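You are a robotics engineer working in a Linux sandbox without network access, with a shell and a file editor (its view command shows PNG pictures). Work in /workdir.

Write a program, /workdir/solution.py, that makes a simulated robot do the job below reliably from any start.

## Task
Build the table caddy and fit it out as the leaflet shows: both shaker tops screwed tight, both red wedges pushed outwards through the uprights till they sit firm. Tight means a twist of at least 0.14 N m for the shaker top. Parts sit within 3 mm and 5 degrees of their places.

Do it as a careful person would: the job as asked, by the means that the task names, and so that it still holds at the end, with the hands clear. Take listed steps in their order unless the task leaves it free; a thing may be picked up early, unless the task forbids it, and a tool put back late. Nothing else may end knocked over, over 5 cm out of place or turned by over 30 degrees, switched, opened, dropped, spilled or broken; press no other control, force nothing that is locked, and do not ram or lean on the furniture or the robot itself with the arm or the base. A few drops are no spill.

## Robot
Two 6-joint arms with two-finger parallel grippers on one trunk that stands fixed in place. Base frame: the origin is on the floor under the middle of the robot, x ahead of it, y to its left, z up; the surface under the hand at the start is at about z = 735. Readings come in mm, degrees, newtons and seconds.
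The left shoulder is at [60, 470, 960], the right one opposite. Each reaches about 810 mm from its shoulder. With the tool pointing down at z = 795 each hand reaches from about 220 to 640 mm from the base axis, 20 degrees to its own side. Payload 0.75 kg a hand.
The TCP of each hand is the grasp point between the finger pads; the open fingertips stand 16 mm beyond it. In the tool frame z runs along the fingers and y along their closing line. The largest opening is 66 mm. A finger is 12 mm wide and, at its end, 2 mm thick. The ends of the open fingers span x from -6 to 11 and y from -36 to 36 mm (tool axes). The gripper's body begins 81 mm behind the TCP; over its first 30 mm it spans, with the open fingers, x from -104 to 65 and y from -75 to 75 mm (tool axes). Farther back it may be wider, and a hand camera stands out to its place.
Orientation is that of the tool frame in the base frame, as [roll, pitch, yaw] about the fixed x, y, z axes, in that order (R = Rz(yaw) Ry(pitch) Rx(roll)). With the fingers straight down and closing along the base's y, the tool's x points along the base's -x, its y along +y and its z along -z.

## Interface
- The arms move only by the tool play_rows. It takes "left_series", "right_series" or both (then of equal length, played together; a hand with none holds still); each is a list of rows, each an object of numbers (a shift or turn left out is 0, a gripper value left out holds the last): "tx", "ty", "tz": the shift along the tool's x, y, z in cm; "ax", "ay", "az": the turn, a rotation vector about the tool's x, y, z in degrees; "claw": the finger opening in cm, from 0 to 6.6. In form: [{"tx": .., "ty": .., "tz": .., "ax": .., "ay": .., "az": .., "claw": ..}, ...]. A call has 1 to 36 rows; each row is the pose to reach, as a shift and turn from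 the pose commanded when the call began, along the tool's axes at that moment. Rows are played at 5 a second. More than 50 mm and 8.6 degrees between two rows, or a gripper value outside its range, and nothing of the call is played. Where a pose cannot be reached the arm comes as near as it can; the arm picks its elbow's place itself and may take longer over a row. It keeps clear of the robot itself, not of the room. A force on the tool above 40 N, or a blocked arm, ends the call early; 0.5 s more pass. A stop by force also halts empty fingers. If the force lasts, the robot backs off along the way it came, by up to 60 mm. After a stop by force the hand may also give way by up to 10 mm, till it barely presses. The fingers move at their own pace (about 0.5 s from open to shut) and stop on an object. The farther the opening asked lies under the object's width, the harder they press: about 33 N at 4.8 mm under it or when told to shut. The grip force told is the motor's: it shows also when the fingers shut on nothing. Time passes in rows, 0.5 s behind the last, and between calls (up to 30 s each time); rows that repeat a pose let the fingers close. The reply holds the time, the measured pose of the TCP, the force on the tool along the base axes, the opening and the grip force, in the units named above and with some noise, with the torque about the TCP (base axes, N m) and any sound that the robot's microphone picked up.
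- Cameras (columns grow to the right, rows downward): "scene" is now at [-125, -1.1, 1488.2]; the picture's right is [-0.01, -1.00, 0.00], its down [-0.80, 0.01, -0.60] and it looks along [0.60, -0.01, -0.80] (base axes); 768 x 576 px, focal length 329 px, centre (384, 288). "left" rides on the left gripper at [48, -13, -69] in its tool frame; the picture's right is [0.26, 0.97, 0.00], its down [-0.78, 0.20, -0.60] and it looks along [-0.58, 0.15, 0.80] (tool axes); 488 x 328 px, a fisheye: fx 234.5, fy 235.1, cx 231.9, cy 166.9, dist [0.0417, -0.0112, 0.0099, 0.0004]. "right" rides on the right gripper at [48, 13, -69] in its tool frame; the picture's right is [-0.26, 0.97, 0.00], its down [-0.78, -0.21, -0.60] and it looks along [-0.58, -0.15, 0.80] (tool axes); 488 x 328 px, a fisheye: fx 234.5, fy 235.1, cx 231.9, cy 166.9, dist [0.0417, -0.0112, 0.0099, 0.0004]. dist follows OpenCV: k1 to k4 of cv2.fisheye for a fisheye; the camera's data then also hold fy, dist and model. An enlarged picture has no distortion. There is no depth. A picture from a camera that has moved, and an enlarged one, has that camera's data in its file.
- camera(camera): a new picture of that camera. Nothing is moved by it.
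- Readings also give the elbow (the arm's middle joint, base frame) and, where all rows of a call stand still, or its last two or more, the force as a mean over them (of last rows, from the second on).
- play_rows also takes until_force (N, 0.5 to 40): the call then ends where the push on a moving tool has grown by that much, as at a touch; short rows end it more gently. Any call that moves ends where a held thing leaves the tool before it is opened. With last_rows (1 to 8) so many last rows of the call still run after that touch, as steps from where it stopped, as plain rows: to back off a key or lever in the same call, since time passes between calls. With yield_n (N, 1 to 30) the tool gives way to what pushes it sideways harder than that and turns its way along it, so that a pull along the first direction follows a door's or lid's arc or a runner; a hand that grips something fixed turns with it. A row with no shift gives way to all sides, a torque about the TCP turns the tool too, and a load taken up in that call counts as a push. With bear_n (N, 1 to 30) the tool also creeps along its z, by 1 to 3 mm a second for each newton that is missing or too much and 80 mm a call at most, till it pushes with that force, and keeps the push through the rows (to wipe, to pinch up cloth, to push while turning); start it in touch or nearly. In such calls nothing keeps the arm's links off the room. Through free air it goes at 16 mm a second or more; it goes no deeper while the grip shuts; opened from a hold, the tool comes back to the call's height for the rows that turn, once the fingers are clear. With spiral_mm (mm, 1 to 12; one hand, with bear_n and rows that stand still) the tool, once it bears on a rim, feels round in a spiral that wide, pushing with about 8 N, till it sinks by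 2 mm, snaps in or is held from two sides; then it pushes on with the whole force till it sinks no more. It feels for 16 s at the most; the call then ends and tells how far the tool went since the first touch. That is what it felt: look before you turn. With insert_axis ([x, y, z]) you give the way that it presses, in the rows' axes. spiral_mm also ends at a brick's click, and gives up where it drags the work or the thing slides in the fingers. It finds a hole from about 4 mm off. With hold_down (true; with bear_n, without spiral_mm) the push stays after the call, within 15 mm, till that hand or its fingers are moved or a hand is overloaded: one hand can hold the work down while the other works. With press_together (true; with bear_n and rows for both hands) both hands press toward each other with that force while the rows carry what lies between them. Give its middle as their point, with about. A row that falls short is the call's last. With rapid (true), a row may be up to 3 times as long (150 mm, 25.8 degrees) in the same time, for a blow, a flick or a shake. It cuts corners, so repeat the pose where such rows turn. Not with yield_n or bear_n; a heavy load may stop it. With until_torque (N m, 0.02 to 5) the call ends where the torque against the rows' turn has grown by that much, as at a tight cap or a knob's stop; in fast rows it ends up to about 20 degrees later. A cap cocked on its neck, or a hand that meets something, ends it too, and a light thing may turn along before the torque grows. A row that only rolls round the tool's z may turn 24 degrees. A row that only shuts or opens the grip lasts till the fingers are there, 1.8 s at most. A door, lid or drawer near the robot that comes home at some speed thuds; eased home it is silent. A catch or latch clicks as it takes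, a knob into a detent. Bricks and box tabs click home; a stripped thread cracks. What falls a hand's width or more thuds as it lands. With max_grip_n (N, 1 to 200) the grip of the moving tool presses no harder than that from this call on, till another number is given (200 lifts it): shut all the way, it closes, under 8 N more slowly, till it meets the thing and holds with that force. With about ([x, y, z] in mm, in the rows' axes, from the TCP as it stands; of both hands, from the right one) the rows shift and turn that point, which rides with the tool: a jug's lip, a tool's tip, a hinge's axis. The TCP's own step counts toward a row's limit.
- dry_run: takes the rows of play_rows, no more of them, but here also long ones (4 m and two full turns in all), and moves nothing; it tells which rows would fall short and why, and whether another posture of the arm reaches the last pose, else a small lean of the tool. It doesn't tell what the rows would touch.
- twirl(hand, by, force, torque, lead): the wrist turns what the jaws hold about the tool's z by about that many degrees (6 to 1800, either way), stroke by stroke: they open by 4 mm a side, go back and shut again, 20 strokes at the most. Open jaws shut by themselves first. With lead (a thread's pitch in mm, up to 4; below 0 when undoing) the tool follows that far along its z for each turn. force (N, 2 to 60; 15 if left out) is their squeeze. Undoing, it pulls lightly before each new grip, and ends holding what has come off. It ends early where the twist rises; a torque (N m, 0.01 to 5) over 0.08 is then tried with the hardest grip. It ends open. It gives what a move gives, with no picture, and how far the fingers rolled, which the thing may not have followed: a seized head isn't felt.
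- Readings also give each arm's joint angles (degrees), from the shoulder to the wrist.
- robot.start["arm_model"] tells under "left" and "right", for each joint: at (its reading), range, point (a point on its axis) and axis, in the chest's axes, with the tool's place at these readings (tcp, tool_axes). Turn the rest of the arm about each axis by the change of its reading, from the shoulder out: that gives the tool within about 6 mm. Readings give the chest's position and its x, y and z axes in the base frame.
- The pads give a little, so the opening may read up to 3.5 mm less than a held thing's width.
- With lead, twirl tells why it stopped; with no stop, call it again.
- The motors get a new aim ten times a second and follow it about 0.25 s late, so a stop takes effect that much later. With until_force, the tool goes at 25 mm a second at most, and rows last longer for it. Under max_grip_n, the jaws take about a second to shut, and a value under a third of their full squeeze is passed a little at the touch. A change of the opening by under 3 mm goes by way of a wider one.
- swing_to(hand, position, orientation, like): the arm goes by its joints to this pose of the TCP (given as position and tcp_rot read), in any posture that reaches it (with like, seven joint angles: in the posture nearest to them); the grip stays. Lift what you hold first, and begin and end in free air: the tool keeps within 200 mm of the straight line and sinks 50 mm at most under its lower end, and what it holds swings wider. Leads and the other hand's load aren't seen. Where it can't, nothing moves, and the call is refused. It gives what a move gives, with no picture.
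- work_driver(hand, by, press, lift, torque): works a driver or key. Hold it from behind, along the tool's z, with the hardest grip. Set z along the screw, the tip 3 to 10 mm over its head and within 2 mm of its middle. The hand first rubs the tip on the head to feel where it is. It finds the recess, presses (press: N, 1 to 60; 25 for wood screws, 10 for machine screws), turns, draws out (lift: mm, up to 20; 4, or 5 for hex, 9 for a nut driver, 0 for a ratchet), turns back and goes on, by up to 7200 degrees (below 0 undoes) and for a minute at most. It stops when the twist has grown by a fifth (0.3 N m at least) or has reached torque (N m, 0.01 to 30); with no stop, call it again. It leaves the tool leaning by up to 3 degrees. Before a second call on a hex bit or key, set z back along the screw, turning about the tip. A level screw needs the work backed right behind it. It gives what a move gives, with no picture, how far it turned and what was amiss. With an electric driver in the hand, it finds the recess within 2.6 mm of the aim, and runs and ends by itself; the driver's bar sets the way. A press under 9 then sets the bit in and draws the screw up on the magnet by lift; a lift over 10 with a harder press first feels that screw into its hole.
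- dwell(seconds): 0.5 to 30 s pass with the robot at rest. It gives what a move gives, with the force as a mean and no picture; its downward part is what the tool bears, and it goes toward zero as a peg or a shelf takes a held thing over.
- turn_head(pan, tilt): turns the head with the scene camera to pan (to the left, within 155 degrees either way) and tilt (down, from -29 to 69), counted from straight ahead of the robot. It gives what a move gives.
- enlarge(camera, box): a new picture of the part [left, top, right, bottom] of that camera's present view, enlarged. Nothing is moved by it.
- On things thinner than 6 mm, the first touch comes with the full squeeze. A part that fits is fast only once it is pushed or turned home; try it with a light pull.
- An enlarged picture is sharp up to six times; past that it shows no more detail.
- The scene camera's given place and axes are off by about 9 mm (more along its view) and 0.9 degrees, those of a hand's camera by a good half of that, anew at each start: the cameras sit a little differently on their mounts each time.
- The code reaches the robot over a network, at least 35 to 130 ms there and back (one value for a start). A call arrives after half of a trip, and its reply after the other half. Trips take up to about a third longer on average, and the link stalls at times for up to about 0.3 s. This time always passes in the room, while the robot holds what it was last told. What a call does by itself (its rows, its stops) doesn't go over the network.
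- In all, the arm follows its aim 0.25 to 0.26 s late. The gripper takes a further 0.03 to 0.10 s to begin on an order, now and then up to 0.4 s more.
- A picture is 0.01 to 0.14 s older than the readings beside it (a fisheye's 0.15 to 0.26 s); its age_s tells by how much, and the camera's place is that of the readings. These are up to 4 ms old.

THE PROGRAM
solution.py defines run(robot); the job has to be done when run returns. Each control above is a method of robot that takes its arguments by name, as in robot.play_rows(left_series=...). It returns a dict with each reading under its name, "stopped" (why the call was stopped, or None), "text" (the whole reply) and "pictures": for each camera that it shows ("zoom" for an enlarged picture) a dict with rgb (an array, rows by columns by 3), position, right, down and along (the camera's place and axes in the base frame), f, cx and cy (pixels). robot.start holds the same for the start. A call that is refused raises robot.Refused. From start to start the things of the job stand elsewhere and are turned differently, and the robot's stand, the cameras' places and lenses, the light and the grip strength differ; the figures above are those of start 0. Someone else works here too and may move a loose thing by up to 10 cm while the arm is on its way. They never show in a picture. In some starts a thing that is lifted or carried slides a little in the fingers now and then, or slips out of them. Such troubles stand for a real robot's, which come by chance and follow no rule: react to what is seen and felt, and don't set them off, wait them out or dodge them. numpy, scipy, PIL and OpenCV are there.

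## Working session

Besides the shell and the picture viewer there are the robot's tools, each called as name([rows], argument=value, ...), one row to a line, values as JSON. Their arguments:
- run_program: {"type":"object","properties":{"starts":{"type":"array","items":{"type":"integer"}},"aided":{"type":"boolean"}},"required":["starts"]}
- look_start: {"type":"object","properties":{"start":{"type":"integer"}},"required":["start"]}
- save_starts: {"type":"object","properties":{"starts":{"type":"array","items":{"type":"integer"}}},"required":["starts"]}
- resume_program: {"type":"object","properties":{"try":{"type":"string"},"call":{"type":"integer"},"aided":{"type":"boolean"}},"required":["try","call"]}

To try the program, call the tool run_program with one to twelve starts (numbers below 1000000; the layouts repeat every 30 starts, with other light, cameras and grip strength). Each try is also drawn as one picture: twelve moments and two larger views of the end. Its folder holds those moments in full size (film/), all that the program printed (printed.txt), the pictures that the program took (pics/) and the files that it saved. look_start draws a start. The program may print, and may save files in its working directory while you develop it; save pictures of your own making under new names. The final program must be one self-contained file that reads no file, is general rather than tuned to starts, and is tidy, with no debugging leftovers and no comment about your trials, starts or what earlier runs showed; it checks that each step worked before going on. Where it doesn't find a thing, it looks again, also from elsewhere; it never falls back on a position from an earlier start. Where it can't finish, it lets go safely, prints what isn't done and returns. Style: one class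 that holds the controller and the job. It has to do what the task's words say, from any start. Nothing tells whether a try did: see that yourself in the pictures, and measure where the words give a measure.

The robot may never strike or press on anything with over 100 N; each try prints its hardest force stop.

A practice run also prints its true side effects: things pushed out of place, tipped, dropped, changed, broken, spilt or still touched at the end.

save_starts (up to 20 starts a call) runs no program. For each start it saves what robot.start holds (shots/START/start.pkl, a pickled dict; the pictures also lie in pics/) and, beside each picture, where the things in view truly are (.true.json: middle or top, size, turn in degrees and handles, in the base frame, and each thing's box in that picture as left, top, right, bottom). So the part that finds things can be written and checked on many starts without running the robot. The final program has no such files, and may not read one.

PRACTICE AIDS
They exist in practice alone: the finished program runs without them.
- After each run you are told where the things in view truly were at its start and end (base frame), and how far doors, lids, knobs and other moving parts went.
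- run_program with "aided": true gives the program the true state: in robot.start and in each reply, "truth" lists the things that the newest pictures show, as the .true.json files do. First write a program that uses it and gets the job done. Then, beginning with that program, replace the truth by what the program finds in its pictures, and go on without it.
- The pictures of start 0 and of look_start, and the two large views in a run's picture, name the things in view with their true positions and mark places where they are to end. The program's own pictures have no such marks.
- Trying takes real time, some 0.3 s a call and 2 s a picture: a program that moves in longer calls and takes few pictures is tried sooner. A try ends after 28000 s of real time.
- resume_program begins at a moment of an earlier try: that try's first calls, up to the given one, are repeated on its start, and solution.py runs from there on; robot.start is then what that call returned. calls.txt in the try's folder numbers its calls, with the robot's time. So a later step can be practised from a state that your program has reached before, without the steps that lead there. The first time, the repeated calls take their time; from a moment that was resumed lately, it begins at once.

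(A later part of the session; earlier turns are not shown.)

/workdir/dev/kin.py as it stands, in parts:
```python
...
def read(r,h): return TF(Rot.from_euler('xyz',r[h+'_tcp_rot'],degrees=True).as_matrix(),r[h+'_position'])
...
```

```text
truly, at the start (base frame, mm): caddy base middle [522.0, -35.0, 743.0], turned 166.0 degrees; pierced plate middle [515.0, 300.0, 755.0], turned -90.0 degrees; handle bar middle [313.0, 14.0, 742.0], turned 97.0 degrees; dark upright middle [570.0, -210.0, 852.0], turned -90.0 degrees; red wedge middle [384.0, -234.0, 743.0], turned -161.0 degrees; lacquered holder middle [325.0, 230.0, 794.0], turned -158.0 degrees; spice shaker middle [676.0, -435.0, 772.0], turned 95.0 degrees; dark upright middle [570.0, -290.0, 852.0], turned -90.0 degrees; red wedge middle [402.0, -278.0, 743.0], turned 163.0 degrees; lacquered holder middle [343.0, 366.0, 794.0], turned 36.0 degrees; spice shaker middle [408.0, -415.0, 772.0], turned 120.0 degrees; toothpick pot middle [284.0, -187.0, 766.0], turned 87.0 degrees; shaker top middle [314.0, -421.0, 743.0], turned 49.0 degrees; shaker top middle [335.0, -336.0, 743.0], turned 150.0 degrees
truly, at the end (base frame, mm): caddy base middle [403.0, -17.0, 743.0], turned -87.0 degrees; pierced plate middle [404.0, -17.0, 785.0], turned -87.0 degrees; handle bar middle [403.0, -18.0, 928.0], turned -87.0 degrees; dark upright middle [408.0, -126.0, 850.0], turned -87.0 degrees; red wedge middle [408.0, -120.0, 943.0], turned -87.0 degrees; lacquered holder middle [462.0, -61.0, 810.0], turned 93.0 degrees; spice shaker middle [351.0, -86.0, 788.0], turned 145.0 degrees; dark upright middle [398.0, 90.0, 850.0], turned -87.0 degrees; red wedge middle [399.0, 82.0, 944.0], turned 93.0 degrees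; lacquered holder middle [458.0, 31.0, 810.0], turned -87.0 degrees; spice shaker middle [344.0, 46.0, 788.0], turned -48.0 degrees; toothpick pot middle [348.0, -20.0, 782.0], turned 112.0 degrees; shaker top middle [351.0, -86.0, 823.0], turned 18.0 degrees; shaker top middle [344.0, 46.0, 823.0], turned 101.0 degrees
                                                                                                                                                                                                                                                                                                                                                                                                                                                                                                                                                                                                                                                                                                                                                                                                                                                                                                                                                                                                                                                                                                                                                                                                                                                                                                                                                                                                                                                                                                                                                                                                                                                                                                                                                                                                                                                                                                                                                                                                                                                                                                                                                             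                                                                                                                                                                                                                                                                                                                   
EVENTS 
END ok up1.1 up1.3 pl1.0 ho1.0 ho1.1 po0.9 sh0.4 sh0.5 to0.5 to0.6 ba1.0 we-1.4(1.9) we+2.6(2.7) wall 1548

start 59: the program ran to its end; ended at 1533 s after 986 calls; force stops 0; side effects: none; picture: runs/037_start59/film.png
truly, at the start (base frame, mm): caddy base middle [529.0, -55.0, 743.0], turned 179.0 degrees; pierced plate middle [515.0, 300.0, 755.0], turned -90.0 degrees; handle bar middle [512.0, 113.0, 742.0], turned -173.0 degrees; dark upright middle [570.0, -210.0, 852.0], turned -90.0 degrees; red wedge middle [498.0, -401.0, 743.0], turned -87.0 degrees; lacquered holder middle [349.0, 223.0, 794.0], turned 93.0 degrees; spice shaker middle [330.0, -254.0, 772.0], turned -176.0 degrees; dark upright middle [570.0, -290.0, 852.0], turned -90.0 degrees; red wedge middle [319.0, -392.0, 743.0], turned -139.0 degrees; lacquered holder middle [334.0, 323.0, 794.0], turned 151.0 degrees; spice shaker middle [446.0, -292.0, 772.0], turned 114.0 degrees; toothpick pot middle [562.0, -414.0, 766.0], turned 124.0 degrees; shaker top middle [444.0, -221.0, 743.0], turned -91.0 degrees; shaker top middle [645.0, -217.0, 743.0], turned -68.0 degrees
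truly, at the end (base frame, mm): caddy base middle [401.0, -17.0, 743.0], turned -86.0 degrees; pierced plate middle [400.0, -17.0, 785.0], turned -86.0 degrees; handle bar middle [400.0, -17.0, 928.0], turned 94.0 degrees; dark upright middle [408.0, -125.0, 850.0], turned -86.0 degrees; red wedge middle [407.0, -120.0, 943.0], turned -86.0 degrees; lacquered holder middle [461.0, -59.0, 810.0], turned -176.0 degrees; spice shaker middle [348.0, -86.0, 788.0], turned 151.0 degrees; dark upright middle [393.0, 91.0, 850.0], turned -86.0 degrees; red wedge middle [394.0, 85.0, 943.0], turned 94.0 degrees; lacquered holder middle [454.0, 33.0, 810.0], turned -176.0 degrees; spice shaker middle [339.0, 45.0, 788.0], turned -47.0 degrees; toothpick pot middle [344.0, -21.0, 782.0], turned 102.0 degrees; shaker top middle [339.0, 45.0, 823.0], turned 55.0 degrees; shaker top middle [348.0, -86.0, 823.0], turned -79.0 degrees
                                                                                                                                                                                                                                                                                                                                                                                                                                                                                                                                                                                                                                                                                                                                                                                                                                                                                                                                                                                                                                                                                                                                                                                                                                                                                                                                                                                                                                                                                                                       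                                                                                                                                                                                                                                                                                                                                                                                                                                                                                                                                                                                                                                                                                                                                                                                                                                                                           
EVENTS 233 LOST holder ; 234 the holder is not where it was ['choose', 'set_aside', '
END ok up0.5 up0.6 pl1.0 ho0.7 ho0.1 po1.1 sh1.5 sh1.9 to1.6 to1.9 ba1.0 we+1.7(1.7) we+2.7(2.9) wall 1564

start 60: the program ran to its end; ended at 1434 s after 917 calls; force stops 0; side effects: none; picture: runs/037_start60/film.png
truly, at the start (base frame, mm): caddy base middle [587.0, -61.0, 743.0], turned -90.0 degrees; pierced plate middle [565.0, 250.0, 755.0], turned -90.0 degrees; handle bar middle [423.0, -51.0, 742.0], turned -91.0 degrees; dark upright middle [620.0, -260.0, 852.0], turned -90.0 degrees; red wedge middle [525.0, -382.0, 743.0], turned 33.0 degrees; lacquered holder middle [407.0, 280.0, 794.0], turned 86.0 degrees; spice shaker middle [628.0, -562.0, 772.0], turned -108.0 degrees; dark upright middle [620.0, -340.0, 852.0], turned -90.0 degrees; red wedge middle [406.0, -504.0, 743.0], turned -125.0 degrees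; lacquered holder middle [399.0, 405.0, 794.0], turned 159.0 degrees; spice shaker middle [445.0, -294.0, 772.0], turned 180.0 degrees; toothpick pot middle [428.0, -438.0, 766.0], turned 24.0 degrees; shaker top middle [526.0, -270.0, 743.0], turned 98.0 degrees; shaker top middle [369.0, -270.0, 743.0], turned -23.0 degrees
truly, at the end (base frame, mm): caddy base middle [411.0, -26.0, 743.0], turned -92.0 degrees; pierced plate middle [412.0, -26.0, 785.0], turned -92.0 degrees; handle bar middle [411.0, -26.0, 928.0], turned -92.0 degrees; dark upright middle [408.0, -134.0, 850.0], turned -92.0 degrees; red wedge middle [407.0, -128.0, 943.0], turned -92.0 degrees; lacquered holder middle [471.0, 19.0, 810.0], turned 88.0 degrees; spice shaker middle [358.0, 43.0, 788.0], turned 69.0 degrees; dark upright middle [415.0, 82.0, 850.0], turned -92.0 degrees; red wedge middle [415.0, 75.0, 944.0], turned 87.0 degrees; lacquered holder middle [468.0, -73.0, 810.0], turned -2.0 degrees; spice shaker middle [354.0, -90.0, 788.0], turned -42.0 degrees; toothpick pot middle [356.0, -23.0, 782.0], turned 15.0 degrees; shaker top middle [354.0, -90.0, 823.0], turned 180.0 degrees; shaker top middle [358.0, 43.0, 823.0], turned -83.0 degrees
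                                                                                                                                                                                                                                                                                                                                                                                                                                                                                                                                                                                                                                                                                                                                                                                                                                                                                                                                                                                                                                                                                                                                                                                                                                                                                                                                                                                                                                                                                                                                                                                                                                                                                                                                                                                                                                                                                                                                                                                                                                                                                                                                                                                                                                                                                                                                                                                                                                                                                
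EVENTS 
END ok up0.2 up0.8 pl1.0 ho1.8 ho1.9 po1.4 sh1.3 sh1.3 to1.3 to1.3 ba0.0 we+0.6(0.7) we+1.6(1.6) wall 1469

start 61: the program ran to its end; ended at 1668 s after 1021 calls; force stops 0; side effects: none; picture: runs/037_start61/film.png
truly, at the start (base frame, mm): caddy base middle [491.0, 106.0, 743.0], turned -99.0 degrees; pierced plate middle [515.0, 400.0, 755.0], turned -90.0 degrees; handle bar middle [335.0, 100.0, 742.0], turned -90.0 degrees; dark upright middle [570.0, -110.0, 852.0], turned -90.0 degrees; red wedge middle [290.0, -289.0, 743.0], turned 44.0 degrees; lacquered holder middle [310.0, 373.0, 794.0], turned -163.0 degrees; spice shaker middle [385.0, -177.0, 772.0], turned 52.0 degrees; dark upright middle [570.0, -190.0, 852.0], turned -90.0 degrees; red wedge middle [496.0, -94.0, 743.0], turned 96.0 degrees; lacquered holder middle [334.0, 535.0, 794.0], turned -79.0 degrees; spice shaker middle [513.0, -313.0, 772.0], turned 61.0 degrees; toothpick pot middle [492.0, -233.0, 766.0], turned -168.0 degrees; shaker top middle [266.0, 89.0, 743.0], turned -56.0 degrees; shaker top middle [499.0, -167.0, 743.0], turned -120.0 degrees
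truly, at the end (base frame, mm): caddy base middle [408.0, -17.0, 743.0], turned -86.0 degrees; pierced plate middle [408.0, -16.0, 785.0], turned -86.0 degrees; handle bar middle [408.0, -16.0, 928.0], turned -86.0 degrees; dark upright middle [415.0, -124.0, 850.0], turned -86.0 degrees; red wedge middle [415.0, -118.0, 943.0], turned -85.0 degrees; lacquered holder middle [468.0, -58.0, 810.0], turned 3.0 degrees; spice shaker middle [348.0, 47.0, 788.0], turned -169.0 degrees; dark upright middle [401.0, 91.0, 850.0], turned -86.0 degrees; red wedge middle [401.0, 86.0, 943.0], turned 93.0 degrees; lacquered holder middle [462.0, 34.0, 810.0], turned 3.0 degrees; spice shaker middle [357.0, -84.0, 788.0], turned 78.0 degrees; toothpick pot middle [352.0, -19.0, 782.0], turned 170.0 degrees; shaker top middle [348.0, 47.0, 823.0], turned -57.0 degrees; shaker top middle [357.0, -84.0, 823.0], turned 124.0 degrees
                                                                                                                                                                                                                                                                                                                                                                                                                                                                                                                                                                                                                                                                                                                                                                                                                                                                                                                                                                                                                                                                                                                                                                                                                                                                                                                                                                                                                                                                                                                           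                                                                                                                                                                                                                                                                                                                                                                                                                                                                                                                                                                                                                                                                                                                                                                                                                                                                                                                                      
EVENTS 197 LOST shaker
END ok up0.6 up0.9 pl1.0 ho1.2 ho0.9 po1.9 sh2.1 sh2.8 to2.1 to2.8 ba1.0 we+2.7(2.7) we+0.7(0.7) wall 1595

start 62: the program ran to its end; ended at 1456 s after 937 calls; force stops 0; side effects: none; picture: runs/037_start62/film.png
truly, at the start (base frame, mm): caddy base middle [457.0, -4.0, 743.0], turned -11.0 degrees; pierced plate middle [465.0, 300.0, 755.0], turned -90.0 degrees; handle bar middle [229.0, -36.0, 742.0], turned 93.0 degrees; dark upright middle [520.0, -210.0, 852.0], turned -90.0 degrees; red wedge middle [348.0, -434.0, 743.0], turned -71.0 degrees; lacquered holder middle [290.0, 257.0, 794.0], turned -178.0 degrees; spice shaker middle [616.0, -321.0, 772.0], turned 138.0 degrees; dark upright middle [520.0, -290.0, 852.0], turned -90.0 degrees; red wedge middle [539.0, -380.0, 743.0], turned 153.0 degrees; lacquered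 holder middle [300.0, 454.0, 794.0], turned 170.0 degrees; spice shaker middle [346.0, -327.0, 772.0], turned -36.0 degrees; toothpick pot middle [329.0, -236.0, 766.0], turned 45.0 degrees; shaker top middle [259.0, -461.0, 743.0], turned 41.0 degrees; shaker top middle [498.0, -441.0, 743.0], turned 27.0 degrees
truly, at the end (base frame, mm): caddy base middle [395.0, -20.0, 743.0], turned -87.0 degrees; pierced plate middle [394.0, -19.0, 785.0], turned -87.0 degrees; handle bar middle [394.0, -20.0, 928.0], turned 93.0 degrees; dark upright middle [400.0, -127.0, 850.0], turned -87.0 degrees; red wedge middle [390.0, 83.0, 943.0], turned 92.0 degrees; lacquered holder middle [454.0, -63.0, 810.0], turned 3.0 degrees; spice shaker middle [335.0, 45.0, 788.0], turned -180.0 degrees; dark upright middle [390.0, 88.0, 850.0], turned -87.0 degrees; red wedge middle [400.0, -121.0, 944.0], turned -87.0 degrees; lacquered holder middle [449.0, 29.0, 810.0], turned -177.0 degrees; spice shaker middle [341.0, -88.0, 788.0], turned -34.0 degrees; toothpick pot middle [339.0, -22.0, 782.0], turned 19.0 degrees; shaker top middle [335.0, 45.0, 823.0], turned -17.0 degrees; shaker top middle [341.0, -88.0, 823.0], turned -61.0 degrees
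                                                                                                                                                                                                                                                                                                                                                                                                                                                                                                                                                                                                                                                                                                                                                                                                                                                                                                                                                                                                                                                                                                                                                                                                                                                                                                                                                                                                                                                                                                                                                                                                                                                                                                                                                                                                                                                                                                                                                                                                                                                                                                                                                                                                                                                                                                                                                                                                                                                                                
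EVENTS 
END ok up0.7 up1.1 pl1.4 ho0.5 ho0.3 po0.9 sh2.1 sh1.7 to2.1 to1.8 ba1.0 we+2.6(2.7) we+0.6(0.7) wall 1469

start 64: the program ran to its end; ended at 1430 s after 916 calls; force stops 0; side effects: none; picture: runs/037_start64/film.png
truly, at the start (base frame, mm): caddy base middle [533.0, -82.0, 743.0], turned 84.0 degrees; pierced plate middle [515.0, 250.0, 755.0], turned -90.0 degrees; handle bar middle [349.0, -81.0, 742.0], turned -83.0 degrees; dark upright middle [570.0, -260.0, 852.0], turned -90.0 degrees; red wedge middle [510.0, -290.0, 743.0], turned -105.0 degrees; lacquered holder middle [324.0, 115.0, 794.0], turned 89.0 degrees; spice shaker middle [406.0, -325.0, 772.0], turned -173.0 degrees; dark upright middle [570.0, -340.0, 852.0], turned -90.0 degrees; red wedge middle [474.0, -467.0, 743.0], turned -64.0 degrees; lacquered holder middle [343.0, 282.0, 794.0], turned 60.0 degrees; spice shaker middle [486.0, -382.0, 772.0], turned -29.0 degrees; toothpick pot middle [338.0, -300.0, 766.0], turned 14.0 degrees; shaker top middle [327.0, -386.0, 743.0], turned -41.0 degrees; shaker top middle [630.0, -469.0, 743.0], turned -104.0 degrees
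truly, at the end (base frame, mm): caddy base middle [402.0, -20.0, 743.0], turned 94.0 degrees; pierced plate middle [403.0, -20.0, 785.0], turned -86.0 degrees; handle bar middle [402.0, -20.0, 928.0], turned 94.0 degrees; dark upright middle [410.0, -128.0, 850.0], turned -86.0 degrees; red wedge middle [409.0, -122.0, 943.0], turned -85.0 degrees; lacquered holder middle [462.0, -61.0, 810.0], turned -86.0 degrees; spice shaker middle [352.0, -88.0, 788.0], turned -173.0 degrees; dark upright middle [395.0, 87.0, 850.0], turned -86.0 degrees; red wedge middle [395.0, 81.0, 943.0], turned 93.0 degrees; lacquered holder middle [456.0, 30.0, 810.0], turned -86.0 degrees; spice shaker middle [342.0, 43.0, 788.0], turned -112.0 degrees; toothpick pot middle [346.0, -23.0, 782.0], turned -112.0 degrees; shaker top middle [342.0, 43.0, 823.0], turned -140.0 degrees; shaker top middle [352.0, -88.0, 823.0], turned -8.0 degrees
                                                                                                                                                                                                                                                                                                                                                                                                                                                                                                                                                                                                                                                                                                                                                                                                                                                                                                                                                                                                                                                                                                                                                                                                                                                                                                                                                                                                                                                                                                                      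                                                                                                                                                                                                                                                                                                                                                                                                                                                                                                                                                                                                                                                                                                                                                                                                                                                                                                                                                          
EVENTS 
END ok up0.9 up0.5 pl1.0 ho0.4 ho0.9 po0.9 sh1.2 sh2.2 to1.2 to2.2 ba0.0 we+0.7(0.7) we+1.7(1.7) wall 1445

start 65: the program ran to its end; ended at 1505 s after 951 calls; force stops 0; side effects: none; picture: runs/037_start65/film.png
truly, at the start (base frame, mm): caddy base middle [549.0, -63.0, 743.0], turned 179.0 degrees; pierced plate middle [565.0, 250.0, 755.0], turned -90.0 degrees; handle bar middle [355.0, -131.0, 742.0], turned -82.0 degrees; dark upright middle [620.0, -260.0, 852.0], turned -90.0 degrees; red wedge middle [517.0, -325.0, 743.0], turned -112.0 degrees; lacquered holder middle [367.0, 217.0, 794.0], turned -24.0 degrees; spice shaker middle [447.0, -236.0, 772.0], turned -4.0 degrees; dark upright middle [620.0, -340.0, 852.0], turned -90.0 degrees; red wedge middle [623.0, -539.0, 743.0], turned 12.0 degrees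; lacquered holder middle [391.0, 397.0, 794.0], turned -73.0 degrees; spice shaker middle [716.0, -409.0, 772.0], turned -27.0 degrees; toothpick pot middle [703.0, -272.0, 766.0], turned 115.0 degrees; shaker top middle [389.0, -343.0, 743.0], turned 59.0 degrees; shaker top middle [422.0, -511.0, 743.0], turned 41.0 degrees
truly, at the end (base frame, mm): caddy base middle [411.0, -21.0, 743.0], turned -89.0 degrees; pierced plate middle [411.0, -21.0, 785.0], turned -89.0 degrees; handle bar middle [410.0, -21.0, 928.0], turned 91.0 degrees; dark upright middle [413.0, -129.0, 850.0], turned -89.0 degrees; red wedge middle [412.0, -123.0, 943.0], turned -89.0 degrees; lacquered holder middle [469.0, -66.0, 810.0], turned 1.0 degrees; spice shaker middle [354.0, 44.0, 788.0], turned 67.0 degrees; dark upright middle [409.0, 86.0, 850.0], turned -89.0 degrees; red wedge middle [409.0, 81.0, 943.0], turned 89.0 degrees; lacquered holder middle [467.0, 26.0, 810.0], turned 1.0 degrees; spice shaker middle [358.0, -89.0, 788.0], turned -34.0 degrees; toothpick pot middle [354.0, -22.0, 782.0], turned 143.0 degrees; shaker top middle [354.0, 44.0, 823.0], turned -71.0 degrees; shaker top middle [358.0, -89.0, 823.0], turned 167.0 degrees
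                                                                                                                                                                                                                                                                                                                                                                                                                                                                                                                                                                                                                                                                                                                                                                                                                                                                                                                                                                                                                                                                                                                                                                                                                                                                                                                                                                                                                                                                                                                                                                                                                                                                                                                                                                                                                                                                                                                                                                                                                                                                                                                                                                                                                                                                                                                                                                                                  
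EVENTS 123 LOST base ; 125 the base is not where it was ['drag', 'take_hold', 'reac
END ok up1.0 up0.1 pl0.0 ho0.2 ho0.2 po1.0 sh0.1 sh2.1 to0.3 to2.1 ba1.0 we+1.5(1.5)/2 we+1.5(1.7) wall 1518
```

```bash
cd /workdir && cat > dev/wedges.py <<'EOF'
import re,glob,sys
for run in sorted(sum([glob.glob('runs/'+a+'*') for a in sys.argv[1:]],[])):
    t=open(run+'/printed.txt').read(); out=[]
    for m in re.finditer(r'>> drive_wedge (\w+)(.*?)>> release (\w)',t,re.S):
        g=re.findall(r'grip (\S+) w (\S+) F (\S+)',m[2])[-2:]; out.append(m[1][0].upper()+m[3]+' '+' '.join('%s:%s/%s'%(a[:2],b,c) for a,b,c in g))
    s=[l for l in t.split('\n') if 'SEEN' in l][-1]; w=sorted(float(x) for x in re.findall(r'wedge \[ *(\S+)',s)); b=re.findall(r'bar \[ *(\S+)',s)
    if out: print('%-12s'%run[5:],' | '.join(out),w,b,re.findall(r'we([+-][\d.]+)',t[-200:]))
EOF
python3 dev/wedges.py 033 035 037; python3 dev/platetilt.py 037 | cut -c1-140; cat dev/slides.py | head -20; python3 dev/slides.py 037 | cut -c1-170
```

```text
033_start12  Ll 42:42.1/0.5 41:41.9/1.8 | Rr 42:42.1/0.6 41:41.9/2.4 [-101.2, 101.8] ['0.2'] ['+1.7', '+0.9']
033_start16  Ll 42:42.4/1.3 41:42.1/2.1 | Rr 42:42.8/0.1 41:42.0/1.2 [-100.8, 101.5] ['0.2'] ['-0.1', '+1.9']
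033_start19  Ll 42:42.0/0.1 41:41.6/1.6 | Rr 42:43.0/0.3 41:42.0/1.4 [-100.6, 101.8] ['0.6'] ['+0.5', '+1.5']
033_start21  Ll 42:42.4/0.5 41:41.6/2.8 | Rr 42:42.9/0.0 41:41.3/2.1 [-101.5, 101.7] ['-0.'] ['+0.5', '+1.5']
033_start23  Ll 42:42.8/0.2 41:41.5/1.7 | Rr 42:42.8/0.0 41:41.9/1.5 [-101.1, 101.9] ['0.3'] ['+1.5', '+1.5']
033_start25  Ll 42:42.4/1.3 41:42.4/1.1 | Rr 42:42.4/0.7 41:42.2/0.6 [-101.4, 100.9] ['-0.1'] ['+1.6', '+0.6']
033_start26  Ll 41:41.9/0.5 40:40.6/2.8 | Rr 42:42.9/0.0 41:41.9/3.0 [-101.8, 101.1] ['-0.'] ['+1.7', '-0.3']
033_start27  Ll 42:42.1/0.1 41:41.7/1.9 | Rr 42:42.1/0.9 41:41.9/2.0 [-101.8, 101.3] ['0.2'] ['+1.5', '+0.5']
033_start28  Ll 42:42.3/1.3 41:41.7/1.2 | Rr 42:42.6/1.4 41:41.7/1.4 [-101.1, 102.3] ['0.6'] ['+0.5', '+1.7']
033_start29  Ll 42:42.2/0.6 41:41.8/1.5 | Rr 42:42.9/0.0 41:41.4/2.2 [-101.0, 101.7] ['0.3'] ['-0.2', '+2.7']
033_start5   Ll 42:42.8/0.0 41:41.7/3.3 | Rr 42:42.8/0.3 41:41.8/2.4 [-101.2, 101.5] ['0.4'] ['+0.7', '+0.9']
035_start33  Ll 42:42.8/0.0 41:42.0/3.0 | Rr 42:42.2/0.5 41:41.8/2.8 [-101.0, 102.2] ['0.6'] ['+0.8', '+1.7']
035_start45  Ll 41:41.9/1.7 40:40.7/3.1 | Rr 42:42.8/0.5 41:41.9/3.0 [-101.3, 101.8] ['0.4'] ['+0.9', '+0.7']
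035_start46  Ll 40:41.0/1.5 39:40.3/3.9 | Rr 41:41.9/0.4 40:41.6/3.1 [-101.7, 102.1] ['-0.2'] ['+1.5', '+1.5']
035_start47  Ll 42:42.2/0.8 41:41.4/3.1 | Rr 42:42.9/0.2 41:41.4/2.4 [-102.1, 101.4] ['0.3'] ['+1.1', '+1.1']
035_start48  Ll 41:41.9/1.4 40:40.7/3.5 | Rr 41:41.4/1.4 40:40.9/4.1 [-101.0, 102.7] ['0.7'] ['+0.7', '+1.7']
035_start49  Ll 42:42.6/0.6 41:41.2/2.3 | Rr 40:41.2/1.5 39:40.6/4.8 [-101.0, 102.2] ['0.3'] ['+0.5', '+2.9']
035_start50  Ll 40:41.5/1.3 39:40.3/3.4 | Rr 41:42.3/1.0 40:41.5/2.3 [-102.2, 101.6] ['0.1'] ['+1.3', '+2.3']
035_start51  Ll 42:42.4/1.7 41:41.6/2.7 | Rr 40:41.4/1.5 39:40.9/4.8 [-101.1, 102.0] ['0.6'] ['+0.6', '+2.6']
035_start52  Ll 41:42.1/1.2 40:41.4/4.0 | Rr 42:42.6/0.3 41:41.4/2.9 [-98.0, 102.2] ['0.3'] ['-3.4', '+2.7']
035_start54  Ll 42:42.6/0.9 41:41.3/2.4 | Rr 41:41.9/1.4 40:41.0/3.8 [-101.1, 102.2] ['0.6'] ['+0.5', '+2.5']
035_start55  Ll 42:42.6/0.0 41:41.6/3.2 | Rr 42:42.9/0.0 41:41.6/2.6 [-101.2, 102.2] ['0.6'] ['+1.5', '+1.5']
037_start53  Ll 41:41.6/0.8 40:40.9/2.7 | Rr 41:42.0/1.8 40:41.6/3.4 [-101.6, 102.8] ['0.4'] ['+0.6', '+2.5']
037_start56  Ll 41:41.7/1.1 40:40.8/4.4 | Rr 42:42.9/0.2 41:41.7/2.2 [-101.5, 101.8] ['0.4'] ['+1.6', '+1.6']
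037_start57  Ll 41:41.4/1.6 40:40.9/2.3 | Rr 41:41.4/1.6 40:41.4/2.1 [-101.3, 103.0] ['0.8'] ['+0.9', '+2.9']
037_start58  Ll 42:42.8/0.2 41:41.6/2.2 | Rr 41:41.6/0.7 40:41.2/3.7 [-99.9, 102.5] ['0.7'] ['-1.4', '+2.6']
037_start59  Ll 41:41.9/1.7 40:41.2/3.1 | Rr 40:41.2/1.4 39:40.9/3.8 [-101.8, 102.9] ['0.5'] ['+1.7', '+2.7']
037_start60  Ll 41:42.2/0.9 40:41.2/3.1 | Rr 42:42.8/0.5 41:41.5/2.2 [-101.0, 102.5] ['0.5'] ['+0.6', '+1.6']
037_start61  Ll 40:41.2/1.9 39:40.6/4.4 | Rr 41:41.4/2.0 40:41.2/2.5 [-102.1, 102.1] ['0.'] ['+2.7', '+0.7']
037_start62  Ll 40:41.0/1.4 39:40.3/3.0 | Rr 41:42.2/1.1 40:41.6/3.8 [-102.5, 100.9] ['-0.2'] ['+2.6', '+0.6']
037_start63  Lr 41:41.8/1.0 40:40.9/3.5 | Rr 40:41.4/1.7 39:40.5/3.7 [-101.2, 103.2] ['0.5'] ['+0.5', '+2.5']
037_start64  Ll 41:41.7/0.7 40:41.0/4.0 | Rr 42:42.2/1.0 41:41.9/2.6 [-101.6, 101.9] ['0.1'] ['+0.7', '+1.7']
037_start65  Ll 41:41.3/1.9 40:41.3/2.4 | Rr 42:42.9/0.1 41:41.3/2.5 [-102.1, 101.5] ['-0.'] ['+1.5', '+1.5']
037_start84  Lr 41:41.4/2.0 40:41.4/2.1 | Rr 41:41.8/1.8 40:40.7/3.1 [-102.2, 102.7] ['0.2'] ['+1.5', '+2.5']
037_start53 19.3 338s:-0.0,-0.1 345s:-0.0,0.1 348s:-0.0,-0.0 356s:-0.0,-0.0 361s:-0.0,0.0 366s:-0.0,0.1 378s:0.2,0.0
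037_start56 33.3 417s:0.6,0.1 424s:0.1,0.1 426s:0.0,0.0 431s:0.0,0.0 438s:0.0,0.0 446s:0.0,-0.0 460s:0.2,0.0
037_start57 33.4 397s:0.0,-0.0 404s:-0.0,0.0 406s:0.1,0.1 415s:-0.1,0.0 421s:0.0,0.0 425s:0.0,-0.0 438s:0.2,-0.0
037_start58 25.4
037_start59 23.1
037_start60 29.0
037_start61 33.6 500s:-0.0,-0.1 507s:-0.1,0.1 512s:-0.1,0.2 521s:-0.0,-0.0 526s:-0.1,0.0 533s:-0.1,-0.0 547s:-0.2,0.0
037_start62 23.6 328s:-2.7,0.6 334s:-0.3,0.1 338s:-0.1,-0.0 344s:-0.1,0.0 350s:-0.1,-0.0 359s:-0.1,0.1 372s:-0.2,0.0
037_start63 25.9
037_start64 33.1
037_start65 26.6 397s:-0.4,-0.1 403s:-0.1,0.0 405s:-0.0,0.1 409s:-0.1,0.0 417s:-0.1,-0.1 421s:-0.1,0.1 435s:0.1,0.0
037_start84 32.9 312s:0.1,0.0 319s:0.0,0.2 322s:-0.0,0.1 330s:-0.2,0.1 336s:-0.0,0.1 344s:-0.1,0.1 357s:-0.0,-0.1
import re,sys,glob,numpy as np
for d in sorted(sum([glob.glob('/workdir/runs/%s_*'%p) for p in sys.argv[1:]],[])):
    held=None; k=0; out=[]; last=None; phase=''
    rows=[]
    for l in open(d+'/printed.txt'):
        m=re.match(r'\[(\d+) \d+s\] (.*)',l)
        if not m: continue
        n,t=int(m[1]),m[2]
        if t.startswith('>> pick'): held=t[8:].strip(); k=0; phase='pick'
        elif t.startswith('>> release') or t.startswith('>> recover'): held=None
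        elif t.startswith('>> fit_in'): phase='fit'
        elif held and t.startswith('measure'):
            mm=re.search(r'\| '+held+r' m([\d.]+) n(\d+) \[([^\]]*)\]',t)
            if mm:
                if n!=last: k+=1
                else: rows.pop()
                last=n; rows.append((n,held,k,phase,float(mm[1]),np.array(mm[3].split(),float)))
    for n,h,k,ph,m,v in rows:
        if k>=2 and ph=='pick' and (np.linalg.norm(v[:3])>(7 if k==2 else 4) or np.linalg.norm(v[3:])>(7 if k==2 else 4) or m<0.7): out.append('%d %s k%d m%.2f %.0fmm %.0fdeg'%(n,h.split()[-1],k,m,np.linalg.norm(v[:3]),np.linalg.norm(v[3:])))
    print(d.split('/')[-1],'; '.join(out))
037_start53 
037_start56 303 holder k3 m0.89 6mm 1deg; 391 pot k3 m0.96 5mm 1deg
037_start57 877 wedge k3 m0.93 4mm 5deg; 936 wedge k3 m0.92 4mm 6deg
037_start58 
037_start59 262 holder k3 m0.88 14mm 1deg; 371 holder k3 m0.94 4mm 1deg
037_start60 
037_start61 
037_start62 
037_start63 304 holder k3 m0.91 6mm 1deg
037_start64 
037_start65 
037_start84 
```

```bash
cd /workdir && grep -n "FIRM" -r src | head -20 && grep -n "def drive_wedge" -A60 src/j_job.py
```

```text
src/g_control.py:16:FIRM = 2.0  # N on a wedge's head
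src/j_job.py:362:            if opening < plan.width and self.reply[f"{arm.hand}_grasp_force"] > FIRM:
src/j_job.py:364:        firm = self.reply[f"{arm.hand}_grasp_force"] > FIRM
341:    def drive_wedge(self, step):
342-        """Squeezes the wedge's head towards the upright, a millimetre at a time, till the grip meets resistance."""
343-        wedge = self.occupant(step)
344-        seated = new_thing(WEDGE, self.in_line(step, step.seat, 0))
345-        costs = self.options(wedge, seated.pose, 0, grasps=SQUEEZES)
346-        plan = self.best_plan(wedge, costs, seated.pose, costs, SQUEEZES)
347-        if plan is None:
348-            raise RuntimeError(f"no hand can push the {step.name} home")
349-        arm = plan.arm
350-        self.park(self.other(arm))
351-        self.travel(arm, seated.pose @ plan.hold @ shift(0, 0, -plan.stand_off), plan.opening)
352-        if not self.sight(wedge, arm, 2):
353-            raise RuntimeError(f"the {step.name} is not where it was")
354-        arm.plan, goal = plan, self.in_line(step, step.seat, 0) @ plan.hold
355-        short = max(self.short_of(wedge, step)[0], 0)
356-        wide = self.in_line(step, step.seat, short / 2) @ plan.hold
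357-        self.settle(arm, wide @ shift(0, 0, -15))
358-        self.settle(arm, wide)
359-        self.glide(arm, goal, opening=plan.width + 8, free=False)
360-        for opening in plan.width + np.array([3, 1, 0, -1, -2, -3, -4]):
361-            self.set_opening(arm, opening)
362-            if opening < plan.width and self.reply[f"{arm.hand}_grasp_force"] > FIRM:
363-                break
364-        firm = self.reply[f"{arm.hand}_grasp_force"] > FIRM
365-        self.release(arm)
366-        wedge.fast = self.sight(wedge, arm, 2) and self.short_of(wedge, step)[0] < (0.5 if firm else -2)
367-
368-    # ------------------------------------------------------------ the whole job
369-
370-    def check_caddy(self):
371-        """Looks the caddy over with the arms away; what has left its seat counts as not built in."""
372-        if not (self.sight(self.base) or self.sight(self.base, mm=25)):
373-            raise RuntimeError("the caddy is not where it was")
374-        hidden = [shaker for top in self.all_of(TOP) if top.step for shaker in self.guides(top.step)]
375-        for thing in [thing for thing in self.things if thing.seat is not None and thing not in hidden]:
376-            if not self.sight(thing, mm=1.5):
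377-                self.lose(thing)
378-            elif not alike(thing.kind, thing.pose, self.base.pose @ thing.seat, 5, 6):
379-                thing.step, thing.seat, thing.fast = None, None, False
380-            elif thing.kind is WEDGE and self.short_of(thing, thing.step)[0] > 0.7:
381-                thing.fast = False
382-
383-    def inspect(self):
384-        self.park(*self.arms.values())
385-        self.check_caddy()
386-        self.inspected = all(action == self.inspect for _, action in self.duties())
387-
388-    def duties(self):
389-        """What is still to do, in the leaflet's order, as (words, action) pairs."""
390-        if not self.surveyed:
391-            yield "finding the parts", self.survey
392-        for arm in self.arms.values():
393-            if len(arm.fixes) < FIXES:
394-                yield f"calibrating the {arm.hand} arm", partial(self.calibrate, arm)
395-        if not self.base_near:
396-            yield "drawing the base near", self.place_base
397-        for step in STEPS:
398-            thing = self.occupant(step)
399-            if thing is None:
400-                yield step.name, partial(self.install, step)
401-            if step.kind in (TOP, WEDGE) and not (thing and thing.fast):
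```

```bash
cd /workdir && grep -n "def check_caddy" -A70 src/j_job.py; wc -l src/*.py
```

```text
370:    def check_caddy(self):
371-        """Looks the caddy over with the arms away; what has left its seat counts as not built in."""
372-        if not (self.sight(self.base) or self.sight(self.base, mm=25)):
373-            raise RuntimeError("the caddy is not where it was")
374-        hidden = [shaker for top in self.all_of(TOP) if top.step for shaker in self.guides(top.step)]
375-        for thing in [thing for thing in self.things if thing.seat is not None and thing not in hidden]:
376-            if not self.sight(thing, mm=1.5):
377-                self.lose(thing)
378-            elif not alike(thing.kind, thing.pose, self.base.pose @ thing.seat, 5, 6):
379-                thing.step, thing.seat, thing.fast = None, None, False
380-            elif thing.kind is WEDGE and self.short_of(thing, thing.step)[0] > 0.7:
381-                thing.fast = False
382-
383-    def inspect(self):
384-        self.park(*self.arms.values())
385-        self.check_caddy()
386-        self.inspected = all(action == self.inspect for _, action in self.duties())
387-
388-    def duties(self):
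389-        """What is still to do, in the leaflet's order, as (words, action) pairs."""
390-        if not self.surveyed:
391-            yield "finding the parts", self.survey
392-        for arm in self.arms.values():
393-            if len(arm.fixes) < FIXES:
394-                yield f"calibrating the {arm.hand} arm", partial(self.calibrate, arm)
395-        if not self.base_near:
396-            yield "drawing the base near", self.place_base
397-        for step in STEPS:
398-            thing = self.occupant(step)
399-            if thing is None:
400-                yield step.name, partial(self.install, step)
401-            if step.kind in (TOP, WEDGE) and not (thing and thing.fast):
402-                yield f"fastening the {step.name}", partial(self.screw if step.kind is TOP else self.drive_wedge, step)
403-        if not self.inspected:
404-            yield "checking the caddy", self.inspect
405-
406-    def let_go(self, arm, here):
407-        """Leaves the load where the caddy bears it, else where it came from or on what is under it here, and draws back."""
408-        if arm.load is not None and arm.width < arm.plan.width / 2:
409-            arm.load = None
410-        thing = arm.load
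411-        if thing not in (None, self.base) and not any(self.entered(thing, step) for step in STEPS if step.kind is thing.kind):
412-            if not here:
413-                return self.set_down(arm, arm.plan.origin, anyhow=True)
414-            with suppress(*self.troubles):
415-                self.ease(arm, shift(0, 0, TABLE - foot_of(thing)) @ self.tool(arm), -Z)
416-        if arm.plan is not None:
417-            self.release(arm)
418-
419-    def recover(self):
420-        """Frees and parks the hands after a trouble, and sees what has become of the caddy."""
421-        arms = sorted(self.arms.values(), key=lambda arm: -self.tool(arm)[2, 3])
422-        for attempt, arm in itertools.product(range(4), arms):
423-            with suppress(*self.troubles):
424-                self.let_go(arm, attempt > 1)
425-                self.park(arm)
426-        if self.base_near:
427-            with suppress(*self.troubles):
428-                self.check_caddy()
429-
430-    def work(self):
431-        attempts = Counter()
432-        while duty := next(self.duties(), None):
433-            words, action = duty
434-            self.attempt = attempts[words] = attempts[words] + 1
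435-            if self.attempt > PATIENCE:
436-                break
437-            try:
438-                action()
439-            except self.troubles as trouble:
440-                print(f"{words}: {trouble}")
   103 src/a_geom.py
   221 src/b_shapes.py
   294 src/c_vision.py
   204 src/d_arm.py
   102 src/e_parts.py
   123 src/f_find.py
   283 src/g_control.py
   364 src/h_see.py
   194 src/i_handle.py
   443 src/j_job.py
     4 src/z_run.py
  2335 total
```

```bash
cd /workdir && python3 dev/wedges.py 033 035 037 2>&1 | tail -50; cat dev/wedges.py
```

```text
033_start12  Ll 42:42.1/0.5 41:41.9/1.8 | Rr 42:42.1/0.6 41:41.9/2.4 [-101.2, 101.8] ['0.2'] ['+1.7', '+0.9']
033_start16  Ll 42:42.4/1.3 41:42.1/2.1 | Rr 42:42.8/0.1 41:42.0/1.2 [-100.8, 101.5] ['0.2'] ['-0.1', '+1.9']
033_start19  Ll 42:42.0/0.1 41:41.6/1.6 | Rr 42:43.0/0.3 41:42.0/1.4 [-100.6, 101.8] ['0.6'] ['+0.5', '+1.5']
033_start21  Ll 42:42.4/0.5 41:41.6/2.8 | Rr 42:42.9/0.0 41:41.3/2.1 [-101.5, 101.7] ['-0.'] ['+0.5', '+1.5']
033_start23  Ll 42:42.8/0.2 41:41.5/1.7 | Rr 42:42.8/0.0 41:41.9/1.5 [-101.1, 101.9] ['0.3'] ['+1.5', '+1.5']
033_start25  Ll 42:42.4/1.3 41:42.4/1.1 | Rr 42:42.4/0.7 41:42.2/0.6 [-101.4, 100.9] ['-0.1'] ['+1.6', '+0.6']
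033_start26  Ll 41:41.9/0.5 40:40.6/2.8 | Rr 42:42.9/0.0 41:41.9/3.0 [-101.8, 101.1] ['-0.'] ['+1.7', '-0.3']
033_start27  Ll 42:42.1/0.1 41:41.7/1.9 | Rr 42:42.1/0.9 41:41.9/2.0 [-101.8, 101.3] ['0.2'] ['+1.5', '+0.5']
033_start28  Ll 42:42.3/1.3 41:41.7/1.2 | Rr 42:42.6/1.4 41:41.7/1.4 [-101.1, 102.3] ['0.6'] ['+0.5', '+1.7']
033_start29  Ll 42:42.2/0.6 41:41.8/1.5 | Rr 42:42.9/0.0 41:41.4/2.2 [-101.0, 101.7] ['0.3'] ['-0.2', '+2.7']
033_start5   Ll 42:42.8/0.0 41:41.7/3.3 | Rr 42:42.8/0.3 41:41.8/2.4 [-101.2, 101.5] ['0.4'] ['+0.7', '+0.9']
035_start33  Ll 42:42.8/0.0 41:42.0/3.0 | Rr 42:42.2/0.5 41:41.8/2.8 [-101.0, 102.2] ['0.6'] ['+0.8', '+1.7']
035_start45  Ll 41:41.9/1.7 40:40.7/3.1 | Rr 42:42.8/0.5 41:41.9/3.0 [-101.3, 101.8] ['0.4'] ['+0.9', '+0.7']
035_start46  Ll 40:41.0/1.5 39:40.3/3.9 | Rr 41:41.9/0.4 40:41.6/3.1 [-101.7, 102.1] ['-0.2'] ['+1.5', '+1.5']
035_start47  Ll 42:42.2/0.8 41:41.4/3.1 | Rr 42:42.9/0.2 41:41.4/2.4 [-102.1, 101.4] ['0.3'] ['+1.1', '+1.1']
035_start48  Ll 41:41.9/1.4 40:40.7/3.5 | Rr 41:41.4/1.4 40:40.9/4.1 [-101.0, 102.7] ['0.7'] ['+0.7', '+1.7']
035_start49  Ll 42:42.6/0.6 41:41.2/2.3 | Rr 40:41.2/1.5 39:40.6/4.8 [-101.0, 102.2] ['0.3'] ['+0.5', '+2.9']
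035_start50  Ll 40:41.5/1.3 39:40.3/3.4 | Rr 41:42.3/1.0 40:41.5/2.3 [-102.2, 101.6] ['0.1'] ['+1.3', '+2.3']
035_start51  Ll 42:42.4/1.7 41:41.6/2.7 | Rr 40:41.4/1.5 39:40.9/4.8 [-101.1, 102.0] ['0.6'] ['+0.6', '+2.6']
035_start52  Ll 41:42.1/1.2 40:41.4/4.0 | Rr 42:42.6/0.3 41:41.4/2.9 [-98.0, 102.2] ['0.3'] ['-3.4', '+2.7']
035_start54  Ll 42:42.6/0.9 41:41.3/2.4 | Rr 41:41.9/1.4 40:41.0/3.8 [-101.1, 102.2] ['0.6'] ['+0.5', '+2.5']
035_start55  Ll 42:42.6/0.0 41:41.6/3.2 | Rr 42:42.9/0.0 41:41.6/2.6 [-101.2, 102.2] ['0.6'] ['+1.5', '+1.5']
037_start53  Ll 41:41.6/0.8 40:40.9/2.7 | Rr 41:42.0/1.8 40:41.6/3.4 [-101.6, 102.8] ['0.4'] ['+0.6', '+2.5']
037_start56  Ll 41:41.7/1.1 40:40.8/4.4 | Rr 42:42.9/0.2 41:41.7/2.2 [-101.5, 101.8] ['0.4'] ['+1.6', '+1.6']
037_start57  Ll 41:41.4/1.6 40:40.9/2.3 | Rr 41:41.4/1.6 40:41.4/2.1 [-101.3, 103.0] ['0.8'] ['+0.9', '+2.9']
037_start58  Ll 42:42.8/0.2 41:41.6/2.2 | Rr 41:41.6/0.7 40:41.2/3.7 [-99.9, 102.5] ['0.7'] ['-1.4', '+2.6']
037_start59  Ll 41:41.9/1.7 40:41.2/3.1 | Rr 40:41.2/1.4 39:40.9/3.8 [-101.8, 102.9] ['0.5'] ['+1.7', '+2.7']
037_start60  Ll 41:42.2/0.9 40:41.2/3.1 | Rr 42:42.8/0.5 41:41.5/2.2 [-101.0, 102.5] ['0.5'] ['+0.6', '+1.6']
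037_start61  Ll 40:41.2/1.9 39:40.6/4.4 | Rr 41:41.4/2.0 40:41.2/2.5 [-102.1, 102.1] ['0.'] ['+2.7', '+0.7']
037_start62  Ll 40:41.0/1.4 39:40.3/3.0 | Rr 41:42.2/1.1 40:41.6/3.8 [-102.5, 100.9] ['-0.2'] ['+2.6', '+0.6']
037_start63  Lr 41:41.8/1.0 40:40.9/3.5 | Rr 40:41.4/1.7 39:40.5/3.7 [-101.2, 103.2] ['0.5'] ['+0.5', '+2.5']
037_start64  Ll 41:41.7/0.7 40:41.0/4.0 | Rr 42:42.2/1.0 41:41.9/2.6 [-101.6, 101.9] ['0.1'] ['+0.7', '+1.7']
037_start65  Ll 41:41.3/1.9 40:41.3/2.4 | Rr 42:42.9/0.1 41:41.3/2.5 [-102.1, 101.5] ['-0.'] ['+1.5', '+1.5']
037_start84  Lr 41:41.4/2.0 40:41.4/2.1 | Rr 41:41.8/1.8 40:40.7/3.1 [-102.2, 102.7] ['0.2'] ['+1.5', '+2.5']
import re,glob,sys
for run in sorted(sum([glob.glob('runs/'+a+'*') for a in sys.argv[1:]],[])):
    t=open(run+'/printed.txt').read(); out=[]
    for m in re.finditer(r'>> drive_wedge (\w+)(.*?)>> release (\w)',t,re.S):
        g=re.findall(r'grip (\S+) w (\S+) F (\S+)',m[2])[-2:]; out.append(m[1][0].upper()+m[3]+' '+' '.join('%s:%s/%s'%(a[:2],b,c) for a,b,c in g))
    s=[l for l in t.split('\n') if 'SEEN' in l][-1]; w=sorted(float(x) for x in re.findall(r'wedge \[ *(\S+)',s)); b=re.findall(r'bar \[ *(\S+)',s)
    if out: print('%-12s'%run[5:],' | '.join(out),w,b,re.findall(r'we([+-][\d.]+)',t[-200:]))
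```

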